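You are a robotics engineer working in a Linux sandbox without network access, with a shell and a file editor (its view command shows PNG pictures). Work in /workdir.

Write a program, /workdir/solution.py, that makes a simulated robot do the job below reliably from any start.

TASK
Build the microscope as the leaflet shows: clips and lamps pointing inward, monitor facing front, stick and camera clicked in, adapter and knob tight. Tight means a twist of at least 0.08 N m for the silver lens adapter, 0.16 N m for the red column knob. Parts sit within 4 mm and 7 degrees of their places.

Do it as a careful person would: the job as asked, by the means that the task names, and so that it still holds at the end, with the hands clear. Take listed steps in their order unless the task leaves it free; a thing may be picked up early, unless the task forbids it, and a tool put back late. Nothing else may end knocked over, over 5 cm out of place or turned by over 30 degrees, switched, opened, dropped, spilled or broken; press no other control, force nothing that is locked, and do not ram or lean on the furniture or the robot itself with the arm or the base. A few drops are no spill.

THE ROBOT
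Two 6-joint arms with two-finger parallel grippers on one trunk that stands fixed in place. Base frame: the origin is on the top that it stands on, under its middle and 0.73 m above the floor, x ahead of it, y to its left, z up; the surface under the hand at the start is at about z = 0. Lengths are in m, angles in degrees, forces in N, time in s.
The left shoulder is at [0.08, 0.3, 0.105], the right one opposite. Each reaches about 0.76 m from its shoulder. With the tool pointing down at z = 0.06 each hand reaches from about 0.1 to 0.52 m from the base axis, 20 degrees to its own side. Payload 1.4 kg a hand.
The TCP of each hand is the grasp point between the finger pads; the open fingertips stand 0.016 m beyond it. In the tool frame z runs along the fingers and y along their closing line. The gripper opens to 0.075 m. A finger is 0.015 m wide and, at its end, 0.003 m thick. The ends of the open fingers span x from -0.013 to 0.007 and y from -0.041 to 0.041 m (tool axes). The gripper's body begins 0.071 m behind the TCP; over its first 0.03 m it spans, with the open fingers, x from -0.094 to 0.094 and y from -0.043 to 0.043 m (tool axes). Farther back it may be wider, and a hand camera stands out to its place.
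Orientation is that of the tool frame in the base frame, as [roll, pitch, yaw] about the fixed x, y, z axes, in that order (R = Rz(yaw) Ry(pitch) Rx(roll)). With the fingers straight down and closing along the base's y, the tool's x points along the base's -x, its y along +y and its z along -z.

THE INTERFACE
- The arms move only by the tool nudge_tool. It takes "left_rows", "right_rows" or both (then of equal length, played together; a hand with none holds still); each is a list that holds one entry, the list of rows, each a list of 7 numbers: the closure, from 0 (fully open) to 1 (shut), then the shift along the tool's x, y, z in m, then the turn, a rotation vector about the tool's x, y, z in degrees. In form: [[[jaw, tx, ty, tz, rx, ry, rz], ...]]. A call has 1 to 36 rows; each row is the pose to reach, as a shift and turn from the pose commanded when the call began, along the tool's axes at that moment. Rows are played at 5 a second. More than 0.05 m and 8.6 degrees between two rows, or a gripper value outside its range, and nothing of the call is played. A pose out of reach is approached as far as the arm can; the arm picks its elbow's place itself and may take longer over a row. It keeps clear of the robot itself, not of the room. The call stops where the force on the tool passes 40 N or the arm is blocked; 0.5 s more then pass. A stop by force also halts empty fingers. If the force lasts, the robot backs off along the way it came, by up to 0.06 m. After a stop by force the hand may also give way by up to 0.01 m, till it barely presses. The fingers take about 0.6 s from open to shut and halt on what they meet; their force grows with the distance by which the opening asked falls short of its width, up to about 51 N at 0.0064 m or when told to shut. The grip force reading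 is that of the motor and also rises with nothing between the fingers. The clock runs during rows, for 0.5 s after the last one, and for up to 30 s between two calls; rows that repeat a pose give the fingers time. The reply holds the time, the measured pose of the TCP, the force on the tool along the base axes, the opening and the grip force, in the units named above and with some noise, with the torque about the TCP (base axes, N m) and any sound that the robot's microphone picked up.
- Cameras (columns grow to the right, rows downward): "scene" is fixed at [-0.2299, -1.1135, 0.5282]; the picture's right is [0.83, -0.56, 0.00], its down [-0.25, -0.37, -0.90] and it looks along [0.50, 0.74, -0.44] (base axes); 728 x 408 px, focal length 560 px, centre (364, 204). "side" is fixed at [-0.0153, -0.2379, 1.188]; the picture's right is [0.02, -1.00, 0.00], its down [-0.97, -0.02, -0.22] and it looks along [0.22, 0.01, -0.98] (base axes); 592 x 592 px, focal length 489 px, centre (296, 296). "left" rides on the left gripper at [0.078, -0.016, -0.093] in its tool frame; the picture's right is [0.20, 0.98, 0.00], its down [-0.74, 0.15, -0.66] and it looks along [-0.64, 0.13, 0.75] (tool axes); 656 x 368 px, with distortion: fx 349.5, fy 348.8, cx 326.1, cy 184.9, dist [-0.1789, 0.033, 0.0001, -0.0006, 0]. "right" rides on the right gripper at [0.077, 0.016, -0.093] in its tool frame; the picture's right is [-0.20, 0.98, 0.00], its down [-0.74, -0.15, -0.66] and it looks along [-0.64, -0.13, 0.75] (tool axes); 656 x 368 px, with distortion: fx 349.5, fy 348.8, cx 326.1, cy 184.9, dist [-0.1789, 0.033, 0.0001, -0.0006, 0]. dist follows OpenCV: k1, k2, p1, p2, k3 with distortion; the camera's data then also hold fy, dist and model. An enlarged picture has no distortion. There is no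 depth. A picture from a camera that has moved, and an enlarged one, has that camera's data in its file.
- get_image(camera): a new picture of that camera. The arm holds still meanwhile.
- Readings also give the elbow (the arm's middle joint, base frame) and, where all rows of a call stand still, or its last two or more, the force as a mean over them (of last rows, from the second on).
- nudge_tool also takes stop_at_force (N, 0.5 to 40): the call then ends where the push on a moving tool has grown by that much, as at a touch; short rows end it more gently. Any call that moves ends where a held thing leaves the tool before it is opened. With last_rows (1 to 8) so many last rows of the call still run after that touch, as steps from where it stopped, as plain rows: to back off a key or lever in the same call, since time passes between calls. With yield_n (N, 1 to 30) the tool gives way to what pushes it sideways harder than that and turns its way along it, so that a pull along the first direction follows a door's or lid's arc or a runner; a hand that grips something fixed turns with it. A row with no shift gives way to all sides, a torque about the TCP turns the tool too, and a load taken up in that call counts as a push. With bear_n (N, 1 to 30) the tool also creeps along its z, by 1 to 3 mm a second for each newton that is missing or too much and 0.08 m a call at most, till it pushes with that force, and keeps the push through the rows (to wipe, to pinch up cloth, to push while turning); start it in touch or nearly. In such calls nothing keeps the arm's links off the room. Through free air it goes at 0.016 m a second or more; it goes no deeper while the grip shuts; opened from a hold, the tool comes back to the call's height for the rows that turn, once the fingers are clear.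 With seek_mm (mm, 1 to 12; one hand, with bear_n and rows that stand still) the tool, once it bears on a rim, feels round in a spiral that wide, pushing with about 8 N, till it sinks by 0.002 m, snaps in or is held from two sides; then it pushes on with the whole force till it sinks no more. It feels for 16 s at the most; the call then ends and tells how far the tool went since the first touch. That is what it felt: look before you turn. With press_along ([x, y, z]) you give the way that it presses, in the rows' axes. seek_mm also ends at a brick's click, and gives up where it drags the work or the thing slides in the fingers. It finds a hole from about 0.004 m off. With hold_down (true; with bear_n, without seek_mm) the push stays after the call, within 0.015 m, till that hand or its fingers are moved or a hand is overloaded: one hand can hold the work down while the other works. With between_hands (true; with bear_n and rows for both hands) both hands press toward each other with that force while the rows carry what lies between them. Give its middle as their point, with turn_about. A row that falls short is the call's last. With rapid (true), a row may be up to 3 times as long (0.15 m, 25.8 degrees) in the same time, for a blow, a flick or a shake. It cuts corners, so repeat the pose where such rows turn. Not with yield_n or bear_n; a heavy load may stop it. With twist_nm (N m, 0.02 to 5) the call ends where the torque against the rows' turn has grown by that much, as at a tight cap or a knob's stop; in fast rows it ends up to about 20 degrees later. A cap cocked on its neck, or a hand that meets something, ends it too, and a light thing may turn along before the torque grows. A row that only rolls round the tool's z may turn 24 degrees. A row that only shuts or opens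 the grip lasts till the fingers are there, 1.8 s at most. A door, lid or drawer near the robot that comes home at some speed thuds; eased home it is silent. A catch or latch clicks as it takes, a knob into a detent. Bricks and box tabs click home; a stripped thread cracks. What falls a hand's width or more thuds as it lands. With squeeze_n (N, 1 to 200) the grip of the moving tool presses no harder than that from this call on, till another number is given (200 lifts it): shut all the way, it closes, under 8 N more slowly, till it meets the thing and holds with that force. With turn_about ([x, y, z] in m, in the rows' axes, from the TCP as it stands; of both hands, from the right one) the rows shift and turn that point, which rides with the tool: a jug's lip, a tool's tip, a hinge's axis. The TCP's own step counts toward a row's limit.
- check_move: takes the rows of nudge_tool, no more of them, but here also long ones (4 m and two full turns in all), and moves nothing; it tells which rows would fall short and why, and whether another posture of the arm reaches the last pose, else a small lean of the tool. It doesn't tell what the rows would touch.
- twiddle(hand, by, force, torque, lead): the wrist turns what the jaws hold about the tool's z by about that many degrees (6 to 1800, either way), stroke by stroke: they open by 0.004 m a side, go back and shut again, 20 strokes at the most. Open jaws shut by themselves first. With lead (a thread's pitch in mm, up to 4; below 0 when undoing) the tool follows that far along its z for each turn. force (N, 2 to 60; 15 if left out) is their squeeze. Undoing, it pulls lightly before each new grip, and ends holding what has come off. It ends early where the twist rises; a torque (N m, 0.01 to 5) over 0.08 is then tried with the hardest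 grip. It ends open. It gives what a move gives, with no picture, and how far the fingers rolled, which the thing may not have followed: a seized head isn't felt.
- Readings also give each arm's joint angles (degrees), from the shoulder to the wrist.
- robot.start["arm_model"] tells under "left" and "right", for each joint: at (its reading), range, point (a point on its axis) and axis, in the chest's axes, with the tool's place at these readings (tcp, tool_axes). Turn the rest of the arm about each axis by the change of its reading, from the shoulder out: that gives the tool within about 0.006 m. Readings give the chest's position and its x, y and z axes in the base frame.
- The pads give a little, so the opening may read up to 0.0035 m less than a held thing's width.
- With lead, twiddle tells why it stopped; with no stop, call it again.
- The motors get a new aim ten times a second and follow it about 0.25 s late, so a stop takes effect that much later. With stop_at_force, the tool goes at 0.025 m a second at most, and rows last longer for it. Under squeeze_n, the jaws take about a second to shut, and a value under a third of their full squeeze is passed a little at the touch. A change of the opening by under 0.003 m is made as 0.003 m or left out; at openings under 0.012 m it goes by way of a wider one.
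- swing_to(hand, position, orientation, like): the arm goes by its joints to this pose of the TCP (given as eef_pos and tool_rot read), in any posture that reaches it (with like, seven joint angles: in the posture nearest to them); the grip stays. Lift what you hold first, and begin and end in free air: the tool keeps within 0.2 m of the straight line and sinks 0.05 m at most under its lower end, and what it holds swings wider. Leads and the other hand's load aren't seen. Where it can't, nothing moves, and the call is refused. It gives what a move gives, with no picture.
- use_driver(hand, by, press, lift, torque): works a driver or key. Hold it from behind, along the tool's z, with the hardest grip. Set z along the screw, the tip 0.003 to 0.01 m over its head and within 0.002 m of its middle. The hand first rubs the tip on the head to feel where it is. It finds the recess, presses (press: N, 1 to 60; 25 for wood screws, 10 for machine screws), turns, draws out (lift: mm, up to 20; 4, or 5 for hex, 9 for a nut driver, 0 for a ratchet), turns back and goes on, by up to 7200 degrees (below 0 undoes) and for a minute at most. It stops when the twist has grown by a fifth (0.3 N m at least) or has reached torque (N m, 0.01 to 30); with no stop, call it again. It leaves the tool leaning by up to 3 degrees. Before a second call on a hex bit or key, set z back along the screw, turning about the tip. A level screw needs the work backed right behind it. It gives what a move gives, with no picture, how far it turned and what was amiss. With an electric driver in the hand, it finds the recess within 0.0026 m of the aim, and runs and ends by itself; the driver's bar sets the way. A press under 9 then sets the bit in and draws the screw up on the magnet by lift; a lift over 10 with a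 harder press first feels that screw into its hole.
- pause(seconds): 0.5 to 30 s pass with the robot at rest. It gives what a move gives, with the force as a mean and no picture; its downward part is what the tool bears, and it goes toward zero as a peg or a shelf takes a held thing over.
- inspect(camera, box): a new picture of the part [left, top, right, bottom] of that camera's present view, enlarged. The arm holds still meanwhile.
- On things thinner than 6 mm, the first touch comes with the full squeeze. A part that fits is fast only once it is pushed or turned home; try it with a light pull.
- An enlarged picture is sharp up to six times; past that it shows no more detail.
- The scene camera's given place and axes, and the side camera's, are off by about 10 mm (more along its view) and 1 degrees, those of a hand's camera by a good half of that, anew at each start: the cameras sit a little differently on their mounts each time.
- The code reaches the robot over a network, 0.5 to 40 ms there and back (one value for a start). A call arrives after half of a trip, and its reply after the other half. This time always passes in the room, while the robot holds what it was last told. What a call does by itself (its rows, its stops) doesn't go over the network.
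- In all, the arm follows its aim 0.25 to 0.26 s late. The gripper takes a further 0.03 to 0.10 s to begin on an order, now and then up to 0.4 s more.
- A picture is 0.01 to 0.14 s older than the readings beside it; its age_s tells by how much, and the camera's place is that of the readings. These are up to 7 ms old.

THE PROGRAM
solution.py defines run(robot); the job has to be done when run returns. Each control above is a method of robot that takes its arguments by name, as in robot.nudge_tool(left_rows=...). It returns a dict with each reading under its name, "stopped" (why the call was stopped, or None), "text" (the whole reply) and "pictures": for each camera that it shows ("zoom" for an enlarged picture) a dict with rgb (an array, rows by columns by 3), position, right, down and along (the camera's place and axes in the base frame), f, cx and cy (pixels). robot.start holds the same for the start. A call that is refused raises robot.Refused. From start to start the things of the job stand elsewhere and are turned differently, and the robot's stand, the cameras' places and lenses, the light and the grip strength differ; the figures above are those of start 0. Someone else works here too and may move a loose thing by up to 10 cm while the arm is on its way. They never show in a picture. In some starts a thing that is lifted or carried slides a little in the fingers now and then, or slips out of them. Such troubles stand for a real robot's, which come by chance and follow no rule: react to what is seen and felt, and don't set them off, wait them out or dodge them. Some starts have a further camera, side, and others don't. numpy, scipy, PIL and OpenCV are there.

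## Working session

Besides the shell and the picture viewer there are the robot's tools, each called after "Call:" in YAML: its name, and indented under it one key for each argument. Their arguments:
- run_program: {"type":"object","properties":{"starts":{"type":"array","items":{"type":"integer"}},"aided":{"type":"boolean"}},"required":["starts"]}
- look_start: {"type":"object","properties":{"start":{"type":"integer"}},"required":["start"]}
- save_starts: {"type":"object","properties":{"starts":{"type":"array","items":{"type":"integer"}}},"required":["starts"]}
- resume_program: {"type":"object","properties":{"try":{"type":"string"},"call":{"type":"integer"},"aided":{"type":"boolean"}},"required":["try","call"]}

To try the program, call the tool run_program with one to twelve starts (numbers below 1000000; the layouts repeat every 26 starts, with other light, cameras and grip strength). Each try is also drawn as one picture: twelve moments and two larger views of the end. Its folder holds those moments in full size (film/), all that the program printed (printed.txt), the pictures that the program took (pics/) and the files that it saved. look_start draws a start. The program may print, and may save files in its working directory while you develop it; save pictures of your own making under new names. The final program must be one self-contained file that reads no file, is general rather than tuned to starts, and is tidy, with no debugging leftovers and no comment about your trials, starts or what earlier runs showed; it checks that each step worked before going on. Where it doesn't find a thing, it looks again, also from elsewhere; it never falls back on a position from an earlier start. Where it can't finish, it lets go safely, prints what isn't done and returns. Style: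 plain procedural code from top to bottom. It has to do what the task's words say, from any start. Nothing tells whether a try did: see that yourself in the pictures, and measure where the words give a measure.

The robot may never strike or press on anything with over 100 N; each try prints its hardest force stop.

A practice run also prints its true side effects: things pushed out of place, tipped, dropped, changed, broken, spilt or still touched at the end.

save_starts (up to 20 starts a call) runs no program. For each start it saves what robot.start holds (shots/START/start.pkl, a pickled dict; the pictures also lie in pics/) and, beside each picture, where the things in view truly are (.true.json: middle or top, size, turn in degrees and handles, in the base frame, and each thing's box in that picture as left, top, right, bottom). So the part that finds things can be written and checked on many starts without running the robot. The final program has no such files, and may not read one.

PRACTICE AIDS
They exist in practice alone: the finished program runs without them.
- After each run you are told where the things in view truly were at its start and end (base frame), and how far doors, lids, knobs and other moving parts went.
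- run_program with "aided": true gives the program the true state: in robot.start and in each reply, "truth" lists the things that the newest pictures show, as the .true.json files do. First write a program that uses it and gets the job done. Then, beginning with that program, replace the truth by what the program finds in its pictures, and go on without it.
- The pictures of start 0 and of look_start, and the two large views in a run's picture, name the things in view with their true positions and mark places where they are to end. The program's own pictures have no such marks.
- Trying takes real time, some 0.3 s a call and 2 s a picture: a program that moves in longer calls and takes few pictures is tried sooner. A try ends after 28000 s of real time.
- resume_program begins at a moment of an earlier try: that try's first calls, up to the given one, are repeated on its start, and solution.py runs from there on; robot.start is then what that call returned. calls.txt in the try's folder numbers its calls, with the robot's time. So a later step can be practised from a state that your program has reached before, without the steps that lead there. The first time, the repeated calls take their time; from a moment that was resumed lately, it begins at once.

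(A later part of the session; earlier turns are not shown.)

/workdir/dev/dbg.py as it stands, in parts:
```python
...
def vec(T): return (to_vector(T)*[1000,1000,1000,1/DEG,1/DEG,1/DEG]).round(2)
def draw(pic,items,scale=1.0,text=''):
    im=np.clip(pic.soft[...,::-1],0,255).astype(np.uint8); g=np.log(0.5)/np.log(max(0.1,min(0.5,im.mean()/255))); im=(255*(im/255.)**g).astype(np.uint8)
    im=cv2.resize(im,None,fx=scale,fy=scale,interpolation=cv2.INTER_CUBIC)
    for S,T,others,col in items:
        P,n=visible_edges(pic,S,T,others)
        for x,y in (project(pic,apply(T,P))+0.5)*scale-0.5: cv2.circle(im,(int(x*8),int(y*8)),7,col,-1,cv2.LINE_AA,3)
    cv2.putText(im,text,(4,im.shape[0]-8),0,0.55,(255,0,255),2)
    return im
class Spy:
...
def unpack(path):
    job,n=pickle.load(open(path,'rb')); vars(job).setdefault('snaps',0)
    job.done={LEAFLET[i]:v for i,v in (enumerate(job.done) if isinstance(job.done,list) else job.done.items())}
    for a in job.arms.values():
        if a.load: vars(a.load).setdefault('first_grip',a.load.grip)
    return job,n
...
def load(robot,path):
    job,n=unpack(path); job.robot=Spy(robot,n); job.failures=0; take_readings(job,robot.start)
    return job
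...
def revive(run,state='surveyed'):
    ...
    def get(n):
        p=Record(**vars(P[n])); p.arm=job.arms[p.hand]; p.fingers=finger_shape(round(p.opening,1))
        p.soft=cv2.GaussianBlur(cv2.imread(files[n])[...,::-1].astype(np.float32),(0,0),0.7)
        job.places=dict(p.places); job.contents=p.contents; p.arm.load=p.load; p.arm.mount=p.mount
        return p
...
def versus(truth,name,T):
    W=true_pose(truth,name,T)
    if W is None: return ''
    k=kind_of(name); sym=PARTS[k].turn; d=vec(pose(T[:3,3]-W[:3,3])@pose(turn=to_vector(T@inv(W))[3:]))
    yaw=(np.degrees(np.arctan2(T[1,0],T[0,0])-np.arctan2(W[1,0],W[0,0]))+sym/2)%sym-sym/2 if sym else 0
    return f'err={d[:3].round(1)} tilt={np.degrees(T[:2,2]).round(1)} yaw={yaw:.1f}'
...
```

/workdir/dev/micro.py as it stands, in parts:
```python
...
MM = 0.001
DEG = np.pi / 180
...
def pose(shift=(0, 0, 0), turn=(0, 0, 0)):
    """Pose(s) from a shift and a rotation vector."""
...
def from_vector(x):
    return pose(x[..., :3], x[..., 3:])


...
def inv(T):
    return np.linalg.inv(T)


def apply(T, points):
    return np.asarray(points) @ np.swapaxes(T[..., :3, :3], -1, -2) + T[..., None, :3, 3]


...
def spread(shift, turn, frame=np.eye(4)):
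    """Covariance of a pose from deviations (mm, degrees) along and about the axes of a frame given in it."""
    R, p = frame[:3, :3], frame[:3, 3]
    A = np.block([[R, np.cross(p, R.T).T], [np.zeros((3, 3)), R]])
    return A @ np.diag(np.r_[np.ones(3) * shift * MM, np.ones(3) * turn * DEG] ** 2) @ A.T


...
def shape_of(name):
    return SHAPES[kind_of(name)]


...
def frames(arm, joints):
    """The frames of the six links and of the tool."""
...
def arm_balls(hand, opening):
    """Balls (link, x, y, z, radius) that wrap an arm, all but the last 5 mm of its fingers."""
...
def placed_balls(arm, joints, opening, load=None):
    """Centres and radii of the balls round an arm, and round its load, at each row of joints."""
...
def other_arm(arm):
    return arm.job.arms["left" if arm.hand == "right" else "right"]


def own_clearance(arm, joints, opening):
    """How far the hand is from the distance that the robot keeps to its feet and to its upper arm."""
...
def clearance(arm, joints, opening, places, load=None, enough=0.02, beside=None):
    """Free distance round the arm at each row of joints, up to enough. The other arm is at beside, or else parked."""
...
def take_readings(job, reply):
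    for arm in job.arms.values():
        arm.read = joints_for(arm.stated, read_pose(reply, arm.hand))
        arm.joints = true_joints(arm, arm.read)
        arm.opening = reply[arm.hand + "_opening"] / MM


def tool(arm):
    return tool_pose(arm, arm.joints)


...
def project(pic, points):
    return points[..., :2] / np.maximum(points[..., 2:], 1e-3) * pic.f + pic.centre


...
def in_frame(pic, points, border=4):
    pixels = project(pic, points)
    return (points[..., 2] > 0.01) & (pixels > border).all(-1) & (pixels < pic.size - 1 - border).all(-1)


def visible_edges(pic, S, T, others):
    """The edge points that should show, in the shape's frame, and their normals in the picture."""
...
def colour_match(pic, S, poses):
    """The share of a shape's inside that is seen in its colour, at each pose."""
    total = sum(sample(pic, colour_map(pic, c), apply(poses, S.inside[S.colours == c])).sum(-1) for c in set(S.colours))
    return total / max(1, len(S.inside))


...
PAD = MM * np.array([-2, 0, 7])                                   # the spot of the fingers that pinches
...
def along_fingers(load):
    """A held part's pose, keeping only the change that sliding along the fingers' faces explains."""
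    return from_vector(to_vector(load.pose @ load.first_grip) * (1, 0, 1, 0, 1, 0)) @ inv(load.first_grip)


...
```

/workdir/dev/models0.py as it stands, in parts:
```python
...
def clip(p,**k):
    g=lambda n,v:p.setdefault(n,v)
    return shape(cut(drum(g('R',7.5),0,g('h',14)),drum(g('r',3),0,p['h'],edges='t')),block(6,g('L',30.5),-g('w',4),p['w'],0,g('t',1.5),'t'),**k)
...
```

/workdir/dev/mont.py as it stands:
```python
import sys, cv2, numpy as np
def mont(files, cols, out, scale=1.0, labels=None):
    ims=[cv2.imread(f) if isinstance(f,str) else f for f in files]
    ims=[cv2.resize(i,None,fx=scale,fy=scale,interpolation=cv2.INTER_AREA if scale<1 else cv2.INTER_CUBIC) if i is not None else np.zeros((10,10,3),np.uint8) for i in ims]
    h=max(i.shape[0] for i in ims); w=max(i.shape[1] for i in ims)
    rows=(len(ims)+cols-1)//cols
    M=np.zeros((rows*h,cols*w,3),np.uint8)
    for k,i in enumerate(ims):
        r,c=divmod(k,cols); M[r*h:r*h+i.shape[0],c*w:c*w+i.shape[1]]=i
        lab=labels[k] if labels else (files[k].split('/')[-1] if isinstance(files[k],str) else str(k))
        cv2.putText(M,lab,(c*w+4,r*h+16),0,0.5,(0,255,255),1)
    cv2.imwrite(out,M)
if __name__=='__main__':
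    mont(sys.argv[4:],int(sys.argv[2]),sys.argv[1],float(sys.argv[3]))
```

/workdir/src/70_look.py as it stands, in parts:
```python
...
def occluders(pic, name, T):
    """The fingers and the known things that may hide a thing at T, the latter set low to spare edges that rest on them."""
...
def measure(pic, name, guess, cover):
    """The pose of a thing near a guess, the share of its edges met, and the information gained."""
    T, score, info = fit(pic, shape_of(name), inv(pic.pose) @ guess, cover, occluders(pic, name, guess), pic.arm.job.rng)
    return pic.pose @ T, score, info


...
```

```bash
cd /workdir; cat > dev/t1.py <<'E'
from dbg import *
import glob,re
def guards(arm,read,opening):
    g = MM * np.array([(86, 20 if arm.hand == "right" else -20, -105, 82), (-60, 30, -80, 89), (-60, -30, -80, 89)] + [
        (x, side * (opening / 2 + y), z, keep) for side in (1, -1)
        for x, y, z, keep in ((3, 2, 7, 71), (-29, 11, -23, 93), (-6, 27, -49, 90))])
    F=frames(arm.stated,read); return apply(F[6],g[:,:3]),g[:,3],F
def seg(p,a,b): t=np.clip((p-a)@(b-a)/((b-a)@(b-a)),0,1); return np.linalg.norm(p-a-t[:,None]*(b-a),axis=1)
for run in sorted(glob.glob('/workdir/runs/03[2-7]_*')):
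    try: L=pickle.load(open(run+'/log.pkl','rb')); job,_=unpack(sorted(glob.glob(run+'/before*.pkl'))[0])
    except Exception: continue
    for n,k,kw,r in L:
        t=r.get('text','')
        if k=='nudge_tool' and 'would meet' in t:
            take_readings(job,r); h='left' if 'left_rows' in kw else 'right'; arm=job.arms[h]; o=other_arm(arm)
            c,keep,F=guards(arm,arm.read,arm.opening); Fo=frames(o.stated,o.read); P=Fo[:,:3,3]
            el=apply(Fo[2],[(0.035,0,0.06),(0.245,0,0.06)])
            print(run[-11:],n,h,re.search('would meet ([^;]*)',t)[1],'own',round(own_clearance(arm,arm.joints,arm.opening)*1000),'upper',((seg(c,P[1],P[2])-keep)*1000).min().round(),'fore',((seg(c,*el)-keep)*1000).min().round(),'balls',round(clearance(arm,arm.joints,arm.opening,{},beside=o.joints,enough=0.2)*1000),(arm.read/DEG).round(0),(o.read/DEG).round(0))
E
cd dev; python3 t1.py | cut -c1-220
```

```text
032_start44 377 right the robot's body own 4 upper 384.0 fore 446.0 balls 4 [ 53. -46.  64. -43.  35.  53.] [ 71. -22.   8. -44.  -1.  -1.]
032_start44 379 right the robot's body own -1 upper 393.0 fore 460.0 balls -1 [ 46. -43.  68. -55.  31.  46.] [ 71. -22.   8. -44.  -1.  -1.]
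032_start44 380 right the robot's body own -1 upper 394.0 fore 460.0 balls -1 [ 45. -43.  68. -55.  31.  46.] [ 71. -22.   8. -44.  -1.  -1.]
032_start44 381 right the robot's body own -1 upper 394.0 fore 460.0 balls -1 [ 45. -43.  68. -55.  31.  46.] [ 71. -22.   8. -44.  -1.  -1.]
032_start44 382 right the robot's body own -1 upper 394.0 fore 461.0 balls -1 [ 45. -43.  68. -55.  31.  46.] [ 71. -22.   8. -44.  -1.  -1.]
032_start44 383 right the robot's body own -1 upper 394.0 fore 461.0 balls -1 [ 45. -43.  68. -55.  31.  45.] [ 71. -22.   8. -44.  -1.  -1.]
032_start44 384 right the robot's body own -1 upper 394.0 fore 461.0 balls -1 [ 45. -43.  68. -55.  31.  45.] [ 71. -22.   8. -44.  -1.  -1.]
032_start44 385 right the robot's body own -1 upper 394.0 fore 461.0 balls -1 [ 45. -43.  68. -55.  31.  46.] [ 71. -22.   8. -44.  -1.  -1.]
032_start44 399 right the robot's body own 4 upper 384.0 fore 446.0 balls 4 [ 52. -46.  65. -45.  35.  52.] [ 71. -21.   8. -44.  -1.  -1.]
032_start44 401 right the robot's body own 4 upper 385.0 fore 446.0 balls 4 [ 52. -46.  65. -45.  35.  52.] [ 71. -21.   8. -44.  -1.  -1.]
032_start44 402 right the robot's body own 4 upper 385.0 fore 446.0 balls 4 [ 52. -46.  65. -45.  35.  52.] [ 71. -21.   8. -44.  -1.  -1.]
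032_start44 403 right the robot's body own 0 upper 389.0 fore 454.0 balls 0 [ 48. -44.  67. -51.  32.  47.] [ 71. -21.   8. -44.  -1.  -1.]
032_start44 404 right the robot's body own 0 upper 390.0 fore 455.0 balls 0 [ 48. -43.  67. -52.  32.  47.] [ 71. -21.   8. -44.  -1.  -1.]
032_start44 405 right the robot's body own -1 upper 390.0 fore 455.0 balls -1 [ 48. -44.  67. -52.  32.  47.] [ 71. -21.   8. -44.  -1.  -1.]
032_start44 406 right the robot's body own -1 upper 390.0 fore 455.0 balls -1 [ 48. -43.  67. -52.  32.  47.] [ 71. -22.   8. -44.  -1.  -1.]
032_start44 407 right the robot's body own -1 upper 390.0 fore 456.0 balls -1 [ 48. -44.  67. -52.  32.  47.] [ 71. -21.   8. -44.  -1.  -1.]
032_start44 421 right the robot's body own 5 upper 384.0 fore 446.0 balls 5 [ 52. -46.  64. -44.  35.  52.] [ 71. -21.   8. -44.  -1.  -1.]
032_start44 423 right the robot's body own -1 upper 392.0 fore 459.0 balls -1 [ 47. -44.  68. -54.  31.  46.] [ 71. -21.   8. -44.  -1.  -1.]
032_start44 424 right the robot's body own -1 upper 392.0 fore 459.0 balls -1 [ 46. -44.  68. -54.  31.  46.] [ 71. -21.   8. -44.  -1.  -1.]
032_start44 425 right the robot's body own -1 upper 392.0 fore 459.0 balls -1 [ 47. -44.  68. -54.  31.  46.] [ 71. -21.   8. -44.  -1.  -1.]
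032_start44 426 right the robot's body own -1 upper 393.0 fore 459.0 balls -1 [ 46. -44.  68. -54.  31.  46.] [ 71. -21.   8. -44.  -1.  -1.]
032_start44 427 right the robot's body own -1 upper 393.0 fore 459.0 balls -1 [ 46. -44.  68. -54.  31.  46.] [ 71. -21.   8. -44.  -1.  -1.]
032_start44 428 right the robot's body own -1 upper 393.0 fore 459.0 balls -1 [ 46. -44.  68. -54.  31.  46.] [ 71. -21.   8. -44.  -1.  -1.]
032_start44 429 right the robot's body own -1 upper 393.0 fore 459.0 balls -1 [ 46. -44.  68. -54.  31.  46.] [ 71. -21.   8. -44.  -1.  -1.]
032_start44 445 right the robot's body own 3 upper 386.0 fore 449.0 balls 3 [ 51. -46.  65. -46.  34.  51.] [ 71. -21.   8. -44.  -1.  -1.]
032_start44 446 right the robot's body own 3 upper 386.0 fore 449.0 balls 3 [ 51. -46.  65. -46.  34.  51.] [ 71. -21.   8. -44.  -1.  -1.]
032_start44 447 right the robot's body own 3 upper 386.0 fore 449.0 balls 3 [ 51. -46.  65. -46.  34.  51.] [ 71. -21.   8. -44.  -1.  -1.]
032_start44 448 right the robot's body own 0 upper 389.0 fore 454.0 balls 0 [ 49. -44.  67. -51.  33.  48.] [ 71. -21.   8. -44.  -1.  -1.]
/032_start6 35 left the other arm own 113 upper 35.0 fore 92.0 balls 33 [-80.  41. -49. -34. -20.  75.] [-69. -22.   8. -48.   1.  -0.]
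/032_start6 219 right the robot's body own -2 upper 450.0 fore 493.0 balls -2 [  2. -36.  57. -46. -14. -36.] [ 71. -23.   9. -52.   3.  -0.]
/032_start6 801 left the other arm own 152 upper 47.0 fore 67.0 balls 31 [-80.  34. -42. -44. -27.  97.] [-70. -22.   8. -48.   0.  -3.]
/032_start7 18 left the other arm own 95 upper 25.0 fore 106.0 balls 21 [-81.  47. -53. -31. -20. 100.] [-70. -22.   7. -48.  -0.   0.]
/032_start7 22 left the other arm own 116 upper 6.0 fore 43.0 balls 30 [-81.  28. -40. -25.  -6.  -8.] [-70. -22.   8. -48.  -0.   0.]
034_start12 36 left the other arm own 182 upper 38.0 fore 17.0 balls 53 [ -70.   34.  -52.  -30.   -5. -110.] [-70. -22.   7. -48.  -0.  -0.]
034_start12 38 left the other arm own 182 upper 38.0 fore 17.0 balls 53 [ -70.   34.  -51.  -30.   -5. -110.] [-70. -22.   7. -48.  -0.  -0.]
034_start12 40 left the other arm own 182 upper 38.0 fore 17.0 balls 53 [ -70.   34.  -51.  -30.   -5. -110.] [-70. -22.   7. -48.  -0.  -0.]
034_start12 717 right the robot's body own -6 upper 538.0 fore 578.0 balls -6 [-93. -25.  62. -19. -44.  67.] [ 70. -24.   8. -49.  -0.   1.]
034_start12 719 right the robot's body own -6 upper 538.0 fore 578.0 balls -6 [-93. -25.  62. -19. -44.  67.] [ 70. -24.   8. -49.  -0.   1.]
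034_start12 720 right the robot's body own -6 upper 538.0 fore 578.0 balls -6 [-93. -25.  62. -19. -44.  67.] [ 70. -24.   8. -49.  -0.   1.]
034_start12 721 right the robot's body own -6 upper 538.0 fore 578.0 balls -6 [-93. -25.  62. -19. -44.  67.] [ 70. -24.   8. -49.  -0.   1.]
034_start12 722 right the robot's body own -6 upper 538.0 fore 578.0 balls -6 [-93. -25.  62. -19. -44.  67.] [ 70. -24.   8. -49.  -0.   1.]
034_start12 723 right the robot's body own -6 upper 538.0 fore 578.0 balls -6 [-93. -25.  62. -19. -44.  67.] [ 70. -24.   8. -49.  -0.   1.]
034_start12 724 right the robot's body own -6 upper 538.0 fore 578.0 balls -6 [-93. -25.  62. -19. -44.  67.] [ 70. -24.   8. -49.  -0.   1.]
034_start12 725 right the robot's body own -6 upper 538.0 fore 578.0 balls -6 [-93. -25.  62. -19. -44.  67.] [ 70. -24.   8. -49.  -0.   1.]
034_start12 1219 right the robot's body own 2 upper 560.0 fore 600.0 balls 2 [-107.  -14.   59.  -15.  -46.   59.] [ 69. -22.   7. -49.  -1.   0.]
034_start12 1224 right the robot's body own -11 upper 540.0 fore 580.0 balls -11 [-97. -21.  62. -16. -44.  61.] [ 69. -22.   7. -49.  -1.   0.]
034_start12 1226 right the robot's body own -11 upper 539.0 fore 580.0 balls -11 [-97. -21.  62. -16. -44.  61.] [ 69. -22.   7. -49.  -1.   0.]
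034_start12 1227 right the robot's body own -11 upper 539.0 fore 580.0 balls -11 [-97. -21.  62. -16. -44.  61.] [ 69. -22.   7. -49.  -1.   0.]
034_start12 1228 right the robot's body own -11 upper 539.0 fore 580.0 balls -11 [-97. -21.  62. -16. -44.  61.] [ 69. -22.   7. -49.  -1.   0.]
034_start12 1229 right the robot's body own -11 upper 539.0 fore 580.0 balls -11 [-97. -21.  62. -16. -44.  61.] [ 69. -22.   7. -49.  -1.   0.]
034_start12 1230 right the robot's body own -11 upper 539.0 fore 580.0 balls -11 [-97. -21.  62. -16. -44.  61.] [ 69. -22.   7. -49.  -1.   0.]
034_start12 1231 right the robot's body own -11 upper 539.0 fore 580.0 balls -11 [-97. -21.  62. -16. -44.  61.] [ 69. -22.   7. -49.  -1.   0.]
034_start12 1232 right the robot's body own -11 upper 539.0 fore 580.0 balls -11 [-97. -21.  62. -16. -44.  61.] [ 69. -22.   7. -49.  -1.   0.]
034_start12 1256 right the robot's body own 2 upper 536.0 fore 573.0 balls 2 [-102.  -22.   52.   -3.  -39.   61.] [ 69. -22.   7. -49.  -1.   0.]
034_start12 1258 right the robot's body own -5 upper 540.0 fore 578.0 balls -5 [-96. -27.  57. -11. -41.  72.] [ 69. -22.   7. -49.  -1.   0.]
034_start12 1268 right the robot's body own 1 upper 525.0 fore 563.0 balls 1 [-85. -39.  53. -11. -35.  82.] [ 69. -22.   7. -49.  -1.   0.]
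034_start13 592 right the robot's body own 0 upper 537.0 fore 581.0 balls 0 [-62. -41.  62. -28. -25. 104.] [ 70. -22.   7. -49.   0.  -2.]
034_start17 479 left the other arm own 231 upper 32.0 fore 23.0 balls 36 [-75.  22. -46. -36.   8. -94.] [-70. -22.   7. -50.   1.   0.]
/035_start9 141 left the robot's body own 21 upper 34.0 fore 229.0 balls 21 [ -83.   41.   14. -126.  -27.   62.] [-70. -21.   6. -45.   1.  -1.]
/035_start9 142 left the robot's body own 21 upper 34.0 fore 229.0 balls 21 [ -83.   41.   14. -126.  -27.   62.] [-70. -21.   6. -45.   1.  -1.]
/035_start9 143 left the robot's body own 21 upper 34.0 fore 229.0 balls 21 [ -83.   41.   14. -127.  -27.   62.] [-70. -21.   6. -45.   1.  -1.]
/035_start9 144 left the robot's body own 21 upper 34.0 fore 229.0 balls 21 [ -83.   41.   14. -127.  -27.   62.] [-70. -21.   6. -45.   1.  -1.]
/035_start9 145 left the robot's body own 21 upper 34.0 fore 229.0 balls 21 [ -83.   41.   14. -127.  -27.   62.] [-70. -21.   6. -45.   1.  -1.]
/035_start9 146 left the robot's body own 21 upper 34.0 fore 229.0 balls 21 [ -83.   41.   14. -127.  -27.   62.] [-70. -21.   6. -45.   1.  -1.]
/035_start9 147 left the robot's body own 21 upper 34.0 fore 229.0 balls 21 [ -83.   41.   14. -127.  -27.   62.] [-70. -21.   6. -45.   1.  -1.]
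/035_start9 148 left the robot's body own 21 upper 34.0 fore 229.0 balls 21 [ -83.   41.   14. -127.  -27.   62.] [-70. -21.   6. -45.   1.  -1.]
/035_start9 150 left the robot's body own 21 upper 34.0 fore 227.0 balls 21 [ -83.   40.   14. -127.  -28.   62.] [-70. -21.   6. -45.   1.  -1.]
037_start52 17 left the other arm own 159 upper 37.0 fore 71.0 balls 38 [-80.  33. -47. -18. -21. 105.] [-70. -22.   8. -49.  -0.  -0.]
037_start53 52 right the other arm own 157 upper 57.0 fore 104.0 balls 23 [ 80.  36. -47. -11.  26. -86.] [ 70. -22.   7. -49.   1.  -3.]
037_start62 257 right the robot's body own 9 upper -4.0 fore 187.0 balls 9 [ 69.  59. -39. -26. -36. 104.] [ 70. -22.   8. -44.  -0.  -2.]
037_start62 259 right the robot's body own 9 upper -4.0 fore 187.0 balls 9 [ 69.  59. -38. -26. -36. 104.] [ 70. -22.   8. -44.  -0.  -2.]
```

```bash
cd /workdir; cat > dev/sl3.py <<'E'
from dbg import *
import re
# for each see_load picture: all hypotheses with score, count, colour and whether it agrees with the narrow fit
for run in sys.argv[1:]:
    try: job,P,get=revive(run)
    except Exception as e: print(run,e); continue
    L=open(f'/workdir/runs/{run}/log.txt').read()
    old={int(n):np.array(v.split(),float) for n,v in re.findall(r'\[(\d+)\] load \w+ \[(.*?)\]',L)}
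    prev=None
    for n,v in old.items():
        if n not in P or P[n].load is None: continue
        pic=get(n); arm=pic.arm; load=arm.load=copy.copy(pic.load); vars(load).setdefault('first_grip',load.grip)
        was=vec(pose(-PAD)@load.pose@load.first_grip@pose(PAD))
        if np.linalg.norm((v-was)[:3])<4 and np.abs(v-was)[3:].max()<5: continue
        T=pic.pose@inv(arm.mount); S=shape_of(load.name); out=[]
        for name,G in (('before',along_fingers(load)),('after',pose(PAD)@from_vector(v*[MM,MM,MM,DEG,DEG,DEG])@pose(-PAD)@inv(load.first_grip))):
            W,s,info=measure(pic,load.name,T@G,spread((1.5,0.4,1.5),(0.4,2,0.4),inv(G)@pose(PAD)))
            cnt=len(visible_edges(pic,S,inv(pic.pose)@W,occluders(pic,load.name,W))[0])
            out.append(f'{name} s {s:.2f} n {cnt} c {colour_match(pic,S,inv(pic.pose)@W):.2f} {versus(pic.truth,load.name,W)[:24]}')
        print(run,n,load.name,(v-was).round(0),' | '.join(out))
E
cd dev; python3 sl3.py $(cd ../runs; ls -d 034_* 035_* 036_* 037_*) 2>&1 | cut -c1-230
```

```text
034_start12 618 camera [ 2. -0.  4. -0.  1.  0.] before s 0.55 n 181 c 0.96 err=[ 0.5 -0.7  1.7] til | after s 0.77 n 173 c 0.97 err=[ 1.4 -0.6  0.6] til
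035_start9 [Errno 2] No such file or directory: '/workdir/runs/035_start9/surveyed.pkl'
036_start23 373 long sleeve [-10.   0. -10.  -0.   2.   0.] before s 0.64 n 96 c 0.99 err=[ 3.2 -0.4  1.3] til | after s 0.54 n 130 c 0.95 err=[ 0.2  0.5 15.2] til
036_start23 375 long sleeve [ -9.   1. -10.  -0.   1.   0.] before s 0.86 n 132 c 0.99 err=[0.4 0.9 0.2] tilt=[ | after s 0.64 n 169 c 0.90 err=[ 0.7  0.9 13.7] til
036_start23 382 long sleeve [-11.   0. -10.  -0.   1.   0.] before s 0.93 n 132 c 0.98 err=[1.4 0.5 0.1] tilt=[ | after s 0.67 n 171 c 0.90 err=[ 1.2  0.5 13.9] til
036_start23 401 long sleeve [-13.  -1.  -7.   0.   1.  -0.] before s 0.46 n 132 c 0.98 err=[ 7.6 -0.6 -1.8] til | after s 0.45 n 162 c 0.91 err=[ 7.5 -0.7 12.5] til
036_start23 406 long sleeve [-14.   0.  -3.  -0. -11.   0.] before s 0.92 n 129 c 0.99 err=[ 0.6 -0.2  0.4] til | after s 0.48 n 161 c 0.91 err=[13.4 -0.2 14.8] til
036_start23 425 long sleeve [-13.  -0.  -3.  -0. -11.   0.] before s 0.50 n 128 c 0.98 err=[ 9.9 -0.6 -3.2] til | after s 0.51 n 155 c 0.98 err=[21.8 -0.8 11.3] til
036_start23 430 long sleeve [-12.   0.   2.   0. -26.   0.] before s 0.93 n 130 c 0.99 err=[1.8 0.  0.1] tilt=[ | after s 0.50 n 159 c 0.99 err=[29.4 -0.1 17.8] til
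036_start23 460 long sleeve [-12.  -0.   2.   0. -29.   0.] before s 0.90 n 128 c 0.99 err=[ 0.   0.2 -1.2] til | after s 0.51 n 156 c 0.98 err=[28.7 -1.  15.2] til
036_start23 469 long sleeve [-12.  -0.   1.   0. -27.  -0.] before s 0.93 n 129 c 0.99 err=[ 2.2 -1.3 -1.5] til | after s 0.50 n 163 c 0.99 err=[30.1 -1.3 16.2] til
036_start23 495 long sleeve [-14.   0.  -0.   0. -18.   0.] before s 0.65 n 138 c 0.99 err=[ 3.  -0.2 -1.9] til | after s 0.51 n 151 c 0.99 err=[25.  -0.6 11.4] til
036_start23 500 long sleeve [-12.  -0.   3.   0. -26.  -0.] before s 0.91 n 157 c 0.98 err=[ 1.6 -0.9 -0.4] til | after s 0.53 n 148 c 0.99 err=[29.2 -0.9 17.5] til
036_start23 528 long sleeve [-12.   1.   3.   0. -29.   0.] before s 0.90 n 151 c 0.99 err=[ 1.4 -0.9 -2. ] til | after s 0.50 n 153 c 0.99 err=[29.5 -1.8 15.4] til
036_start23 535 long sleeve [-12.  -0.   2.   0. -26.   0.] before s 0.91 n 148 c 0.99 err=[ 2.3 -0.4 -2.6] til | after s 0.52 n 151 c 0.99 err=[30.1 -0.3 14.9] til
036_start28 264 stick [-1. -0.  5.  0. -4.  0.] before s 0.44 n 47 c 0.79 err=[-1.6 -1.4  3.4] til | after s 0.33 n 39 c 0.78 err=[ 0.4 -1.7 -2.1] til
036_start28 295 first lamp [-3. -0.  3. -0. 10.  0.] before s 0.47 n 137 c 0.91 err=[ 0.2  0.7 -0.6] til | after s 0.47 n 136 c 0.92 err=[ 0.4  0.  -2.8] til
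037_start31 977 monitor [ 7. -0. -3.  0. -1. -0.] before s 0.45 n 342 c 0.72 err=[30.2 17.6 25.8] til | after s 0.51 n 312 c 0.74 err=[33.8 22.3 21. ] til
037_start31 1214 camera [-0. -0. -1. -0. -6.  0.] before s 0.52 n 188 c 0.97 err=[ 1.1 -0.4  1. ] til | after s 0.73 n 183 c 0.96 err=[ 1.8 -0.2  0.9] til
037_start46 237 stick [-0. -0. -0.  0. -5. -0.] before s 0.50 n 64 c 0.79 err=[1.7 0.1 0.9] tilt=[ | after s 0.61 n 80 c 0.79 err=[2.9 0.1 1.5] tilt=[
037_start46 240 stick [-0. -0.  1.  0.  6.  0.] before s 0.64 n 114 c 0.82 err=[2.7 1.5 1.2] tilt=[ | after s 0.70 n 100 c 0.82 err=[1.5 1.4 0.7] tilt=[
037_start51 338 long sleeve [ 7.  0.  4.  0. -2. -0.] before s 0.68 n 162 c 0.96 err=[ 0.7 -1.2  8.3] til | after s 0.93 n 172 c 0.99 err=[ 1.2 -1.3  0.4] til
037_start52 225 stick [-12.   0.  -4.   0. -15.   0.] before s 0.39 n 52 c 0.72 err=[-0.2 -0.9 -1.5] til | after s 0.78 n 73 c 0.52 err=[ -0.6 -19.6  -1.6] 
037_start52 231 stick [ 1. -0. 12.  0. -0.  0.] before s 0.68 n 73 c 0.33 err=[ -0.6 -19.1  -1.6]  | after s 0.72 n 73 c 0.82 err=[ -0.5 -12.7 -12.3] 
037_start62 537 long sleeve [10. -0.  7.  0. -3. -0.] before s 0.52 n 168 c 0.88 err=[ 2.2 -1.2 11.1] til | after s 0.88 n 157 c 0.96 err=[ 5.5 -1.9 -0.6] til
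```

```bash
cd /workdir; ls runs/037_start31/pics | sed -n '1,3p'; cat > dev/t1.py <<'E'
from dbg import *
import json
job,P,get=revive('037_start31')
# pictures in which the other hand's camera is in view
L=pickle.load(open('/workdir/runs/037_start31/log.pkl','rb')); 
import glob
for run in ['037_start31','034_start12','034_start13','034_start47','034_start16']:
    job,P,get=revive(run); L=pickle.load(open(f'/workdir/runs/{run}/log.pkl','rb')); last=None; out=[]
    for n,k,kw,r in L:
        if k=='nudge_tool': last=r
        if k=='inspect' and n in P and last:
            p=P[n]; take_readings(job,last); o=job.arms['left' if p.hand=='right' else 'right']
            c=apply(inv(p.pose)@tool(o),[MM*np.array([81,17 if o.hand=='right' else -17,-101])])
            if in_frame(p,c,40)[0]: out.append((n,round(c[0,2]*1000),round(p.f)))
    print(run,out)
E
cd dev; python3 t1.py | cut -c1-400
```

```text
000_left.json
000_left.png
000_right.json
037_start31 [(675, 408, 864), (677, 374, 705), (685, 347, 543), (688, 370, 538), (692, 321, 273), (703, 335, 273), (712, 367, 273)]
034_start12 [(800, 644, 411), (805, 313, 670), (811, 289, 504), (814, 311, 493), (818, 276, 273), (827, 282, 273), (842, 311, 273), (1126, 208, 274), (1135, 205, 283)]
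034_start13 [(636, 337, 863), (640, 304, 656), (643, 331, 652), (647, 296, 273), (656, 326, 273)]
034_start47 [(649, 500, 273), (658, 504, 273), (667, 501, 273), (672, 503, 273), (684, 520, 281), (986, 464, 421), (995, 474, 422), (1009, 474, 424), (1018, 477, 422), (1032, 510, 477)]
034_start16 [(19, 430, 403), (656, 373, 1163), (658, 321, 777), (663, 294, 582), (666, 319, 580), (671, 281, 273), (680, 281, 273), (689, 282, 273), (698, 311, 273), (1005, 211, 274), (1014, 204, 274)]
```

```bash
cd /workdir; cat > dev/t1.py <<'E'
from dbg import *
ims=[]
for run,ns in [('037_start31',[677,688]),('034_start12',[805,1126]),('034_start13',[640]),('034_start16',[658])]:
    job,P,get=revive(run); L=pickle.load(open(f'/workdir/runs/{run}/log.pkl','rb')); last=None
    for n,k,kw,r in L:
        if k=='nudge_tool': last=r
        if n in ns:
            p=get(n); take_readings(job,last); o=job.arms['left' if p.hand=='right' else 'right']
            im=draw(p,[],1,f'{run} {n}')
            B=arm_balls(o.hand,o.opening); ce,ra=placed_balls(o,o.joints,o.opening); C=apply(inv(p.pose),ce)
            for c,r_,b in zip(C,ra,B):
                if b[0]==6 and r_>0.0115 and c[2]>0.05: cv2.circle(im,project(p,c).astype(int).tolist(),int(r_*p.f/c[2]),(0,255,255) if b[1]>0.02 else (255,128,0),1)
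            W=inv(p.pose)@tool(o)@o.mount
            box=apply(W,MM*np.array(list(product((-12,30) if 0 else (-21,21),(-21,21),(-20,3)))))
            uv=project(p,box).astype(int)
            for i in range(8):
                for j in (1,2,4):
                    if not i&j: cv2.line(im,uv[i].tolist(),uv[i|j].tolist(),(0,0,255),1)
            u=project(p,W[:3,3]); h=int(0.07*p.f/W[2,3]); im=cv2.getRectSubPix(im,(2*h,2*h),(float(u[0]),float(u[1]))); ims.append(cv2.resize(im,(420,420),interpolation=cv2.INTER_CUBIC))
cv2.imwrite('/tmp/m.jpg',np.vstack([np.hstack(ims[:3]),np.hstack(ims[3:6])]))
E
cd dev; python3 t1.py | cut -c1-400
```

```text
(no output)
```

View /tmp/m.jpg

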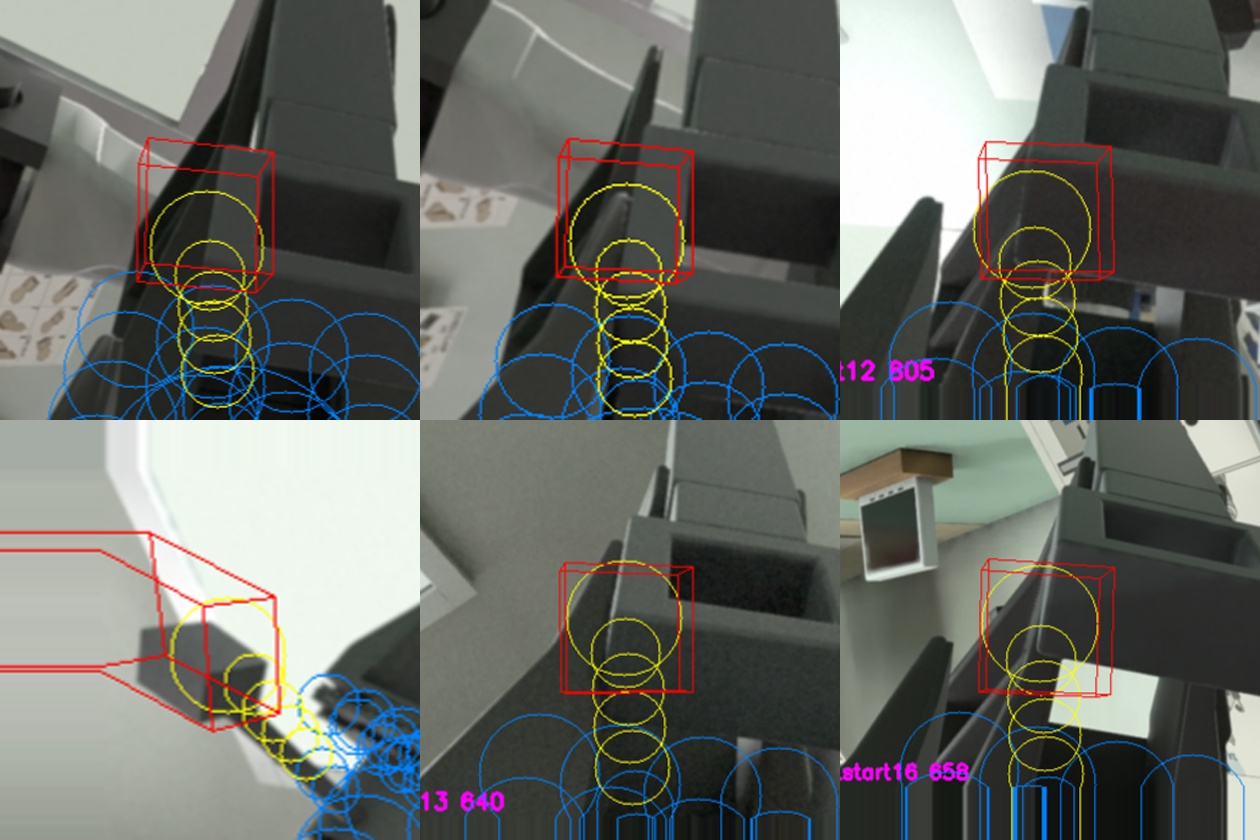

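```bash
cd /workdir; cat > dev/t1.py <<'E'
from dbg import *
ims=[]
for run,ns in [('034_start12',[1126,1135]),('034_start16',[19,1005,1014]),('034_start47',[649,986,1009,1032])]:
    job,P,get=revive(run); L=pickle.load(open(f'/workdir/runs/{run}/log.pkl','rb')); last=None
    for n,k,kw,r in L:
        if k=='nudge_tool': last=r
        if n in ns:
            p=get(n); take_readings(job,last); o=job.arms['left' if p.hand=='right' else 'right']
            im=draw(p,[],3,'')
            B=arm_balls(o.hand,o.opening); ce,ra=placed_balls(o,o.joints,o.opening); C=apply(inv(p.pose),ce)
            for c,r_,b in zip(C,ra,B):
                if b[0]==6 and r_>0.0195 and b[1]>0 and c[2]>0.05: cv2.circle(im,(3*project(p,c)).astype(int).tolist(),int(3*r_*p.f/c[2]),(0,255,255),1)
            W=inv(p.pose)@tool(o)@o.mount
            box=apply(W,MM*np.array(list(product((-15,15),(-15,15),(-24,-2)))))
            uv=(3*project(p,box)).astype(int)
            for i in range(8):
                for j in (1,2,4):
                    if not i&j: cv2.line(im,uv[i].tolist(),uv[i|j].tolist(),(0,0,255),1)
            u=3*project(p,W[:3,3]); h=int(3*0.06*p.f/W[2,3]); im=cv2.getRectSubPix(im,(2*h,2*h),(float(u[0]),float(u[1]))); ims.append(cv2.resize(im,(380,380),interpolation=cv2.INTER_CUBIC))
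cv2.imwrite('/tmp/m.jpg',np.vstack([np.hstack(ims[:3]),np.hstack(ims[3:6]),np.hstack(ims[6:9])]))
E
cd dev; python3 t1.py | cut -c1-400
```

```text
(no output)
```

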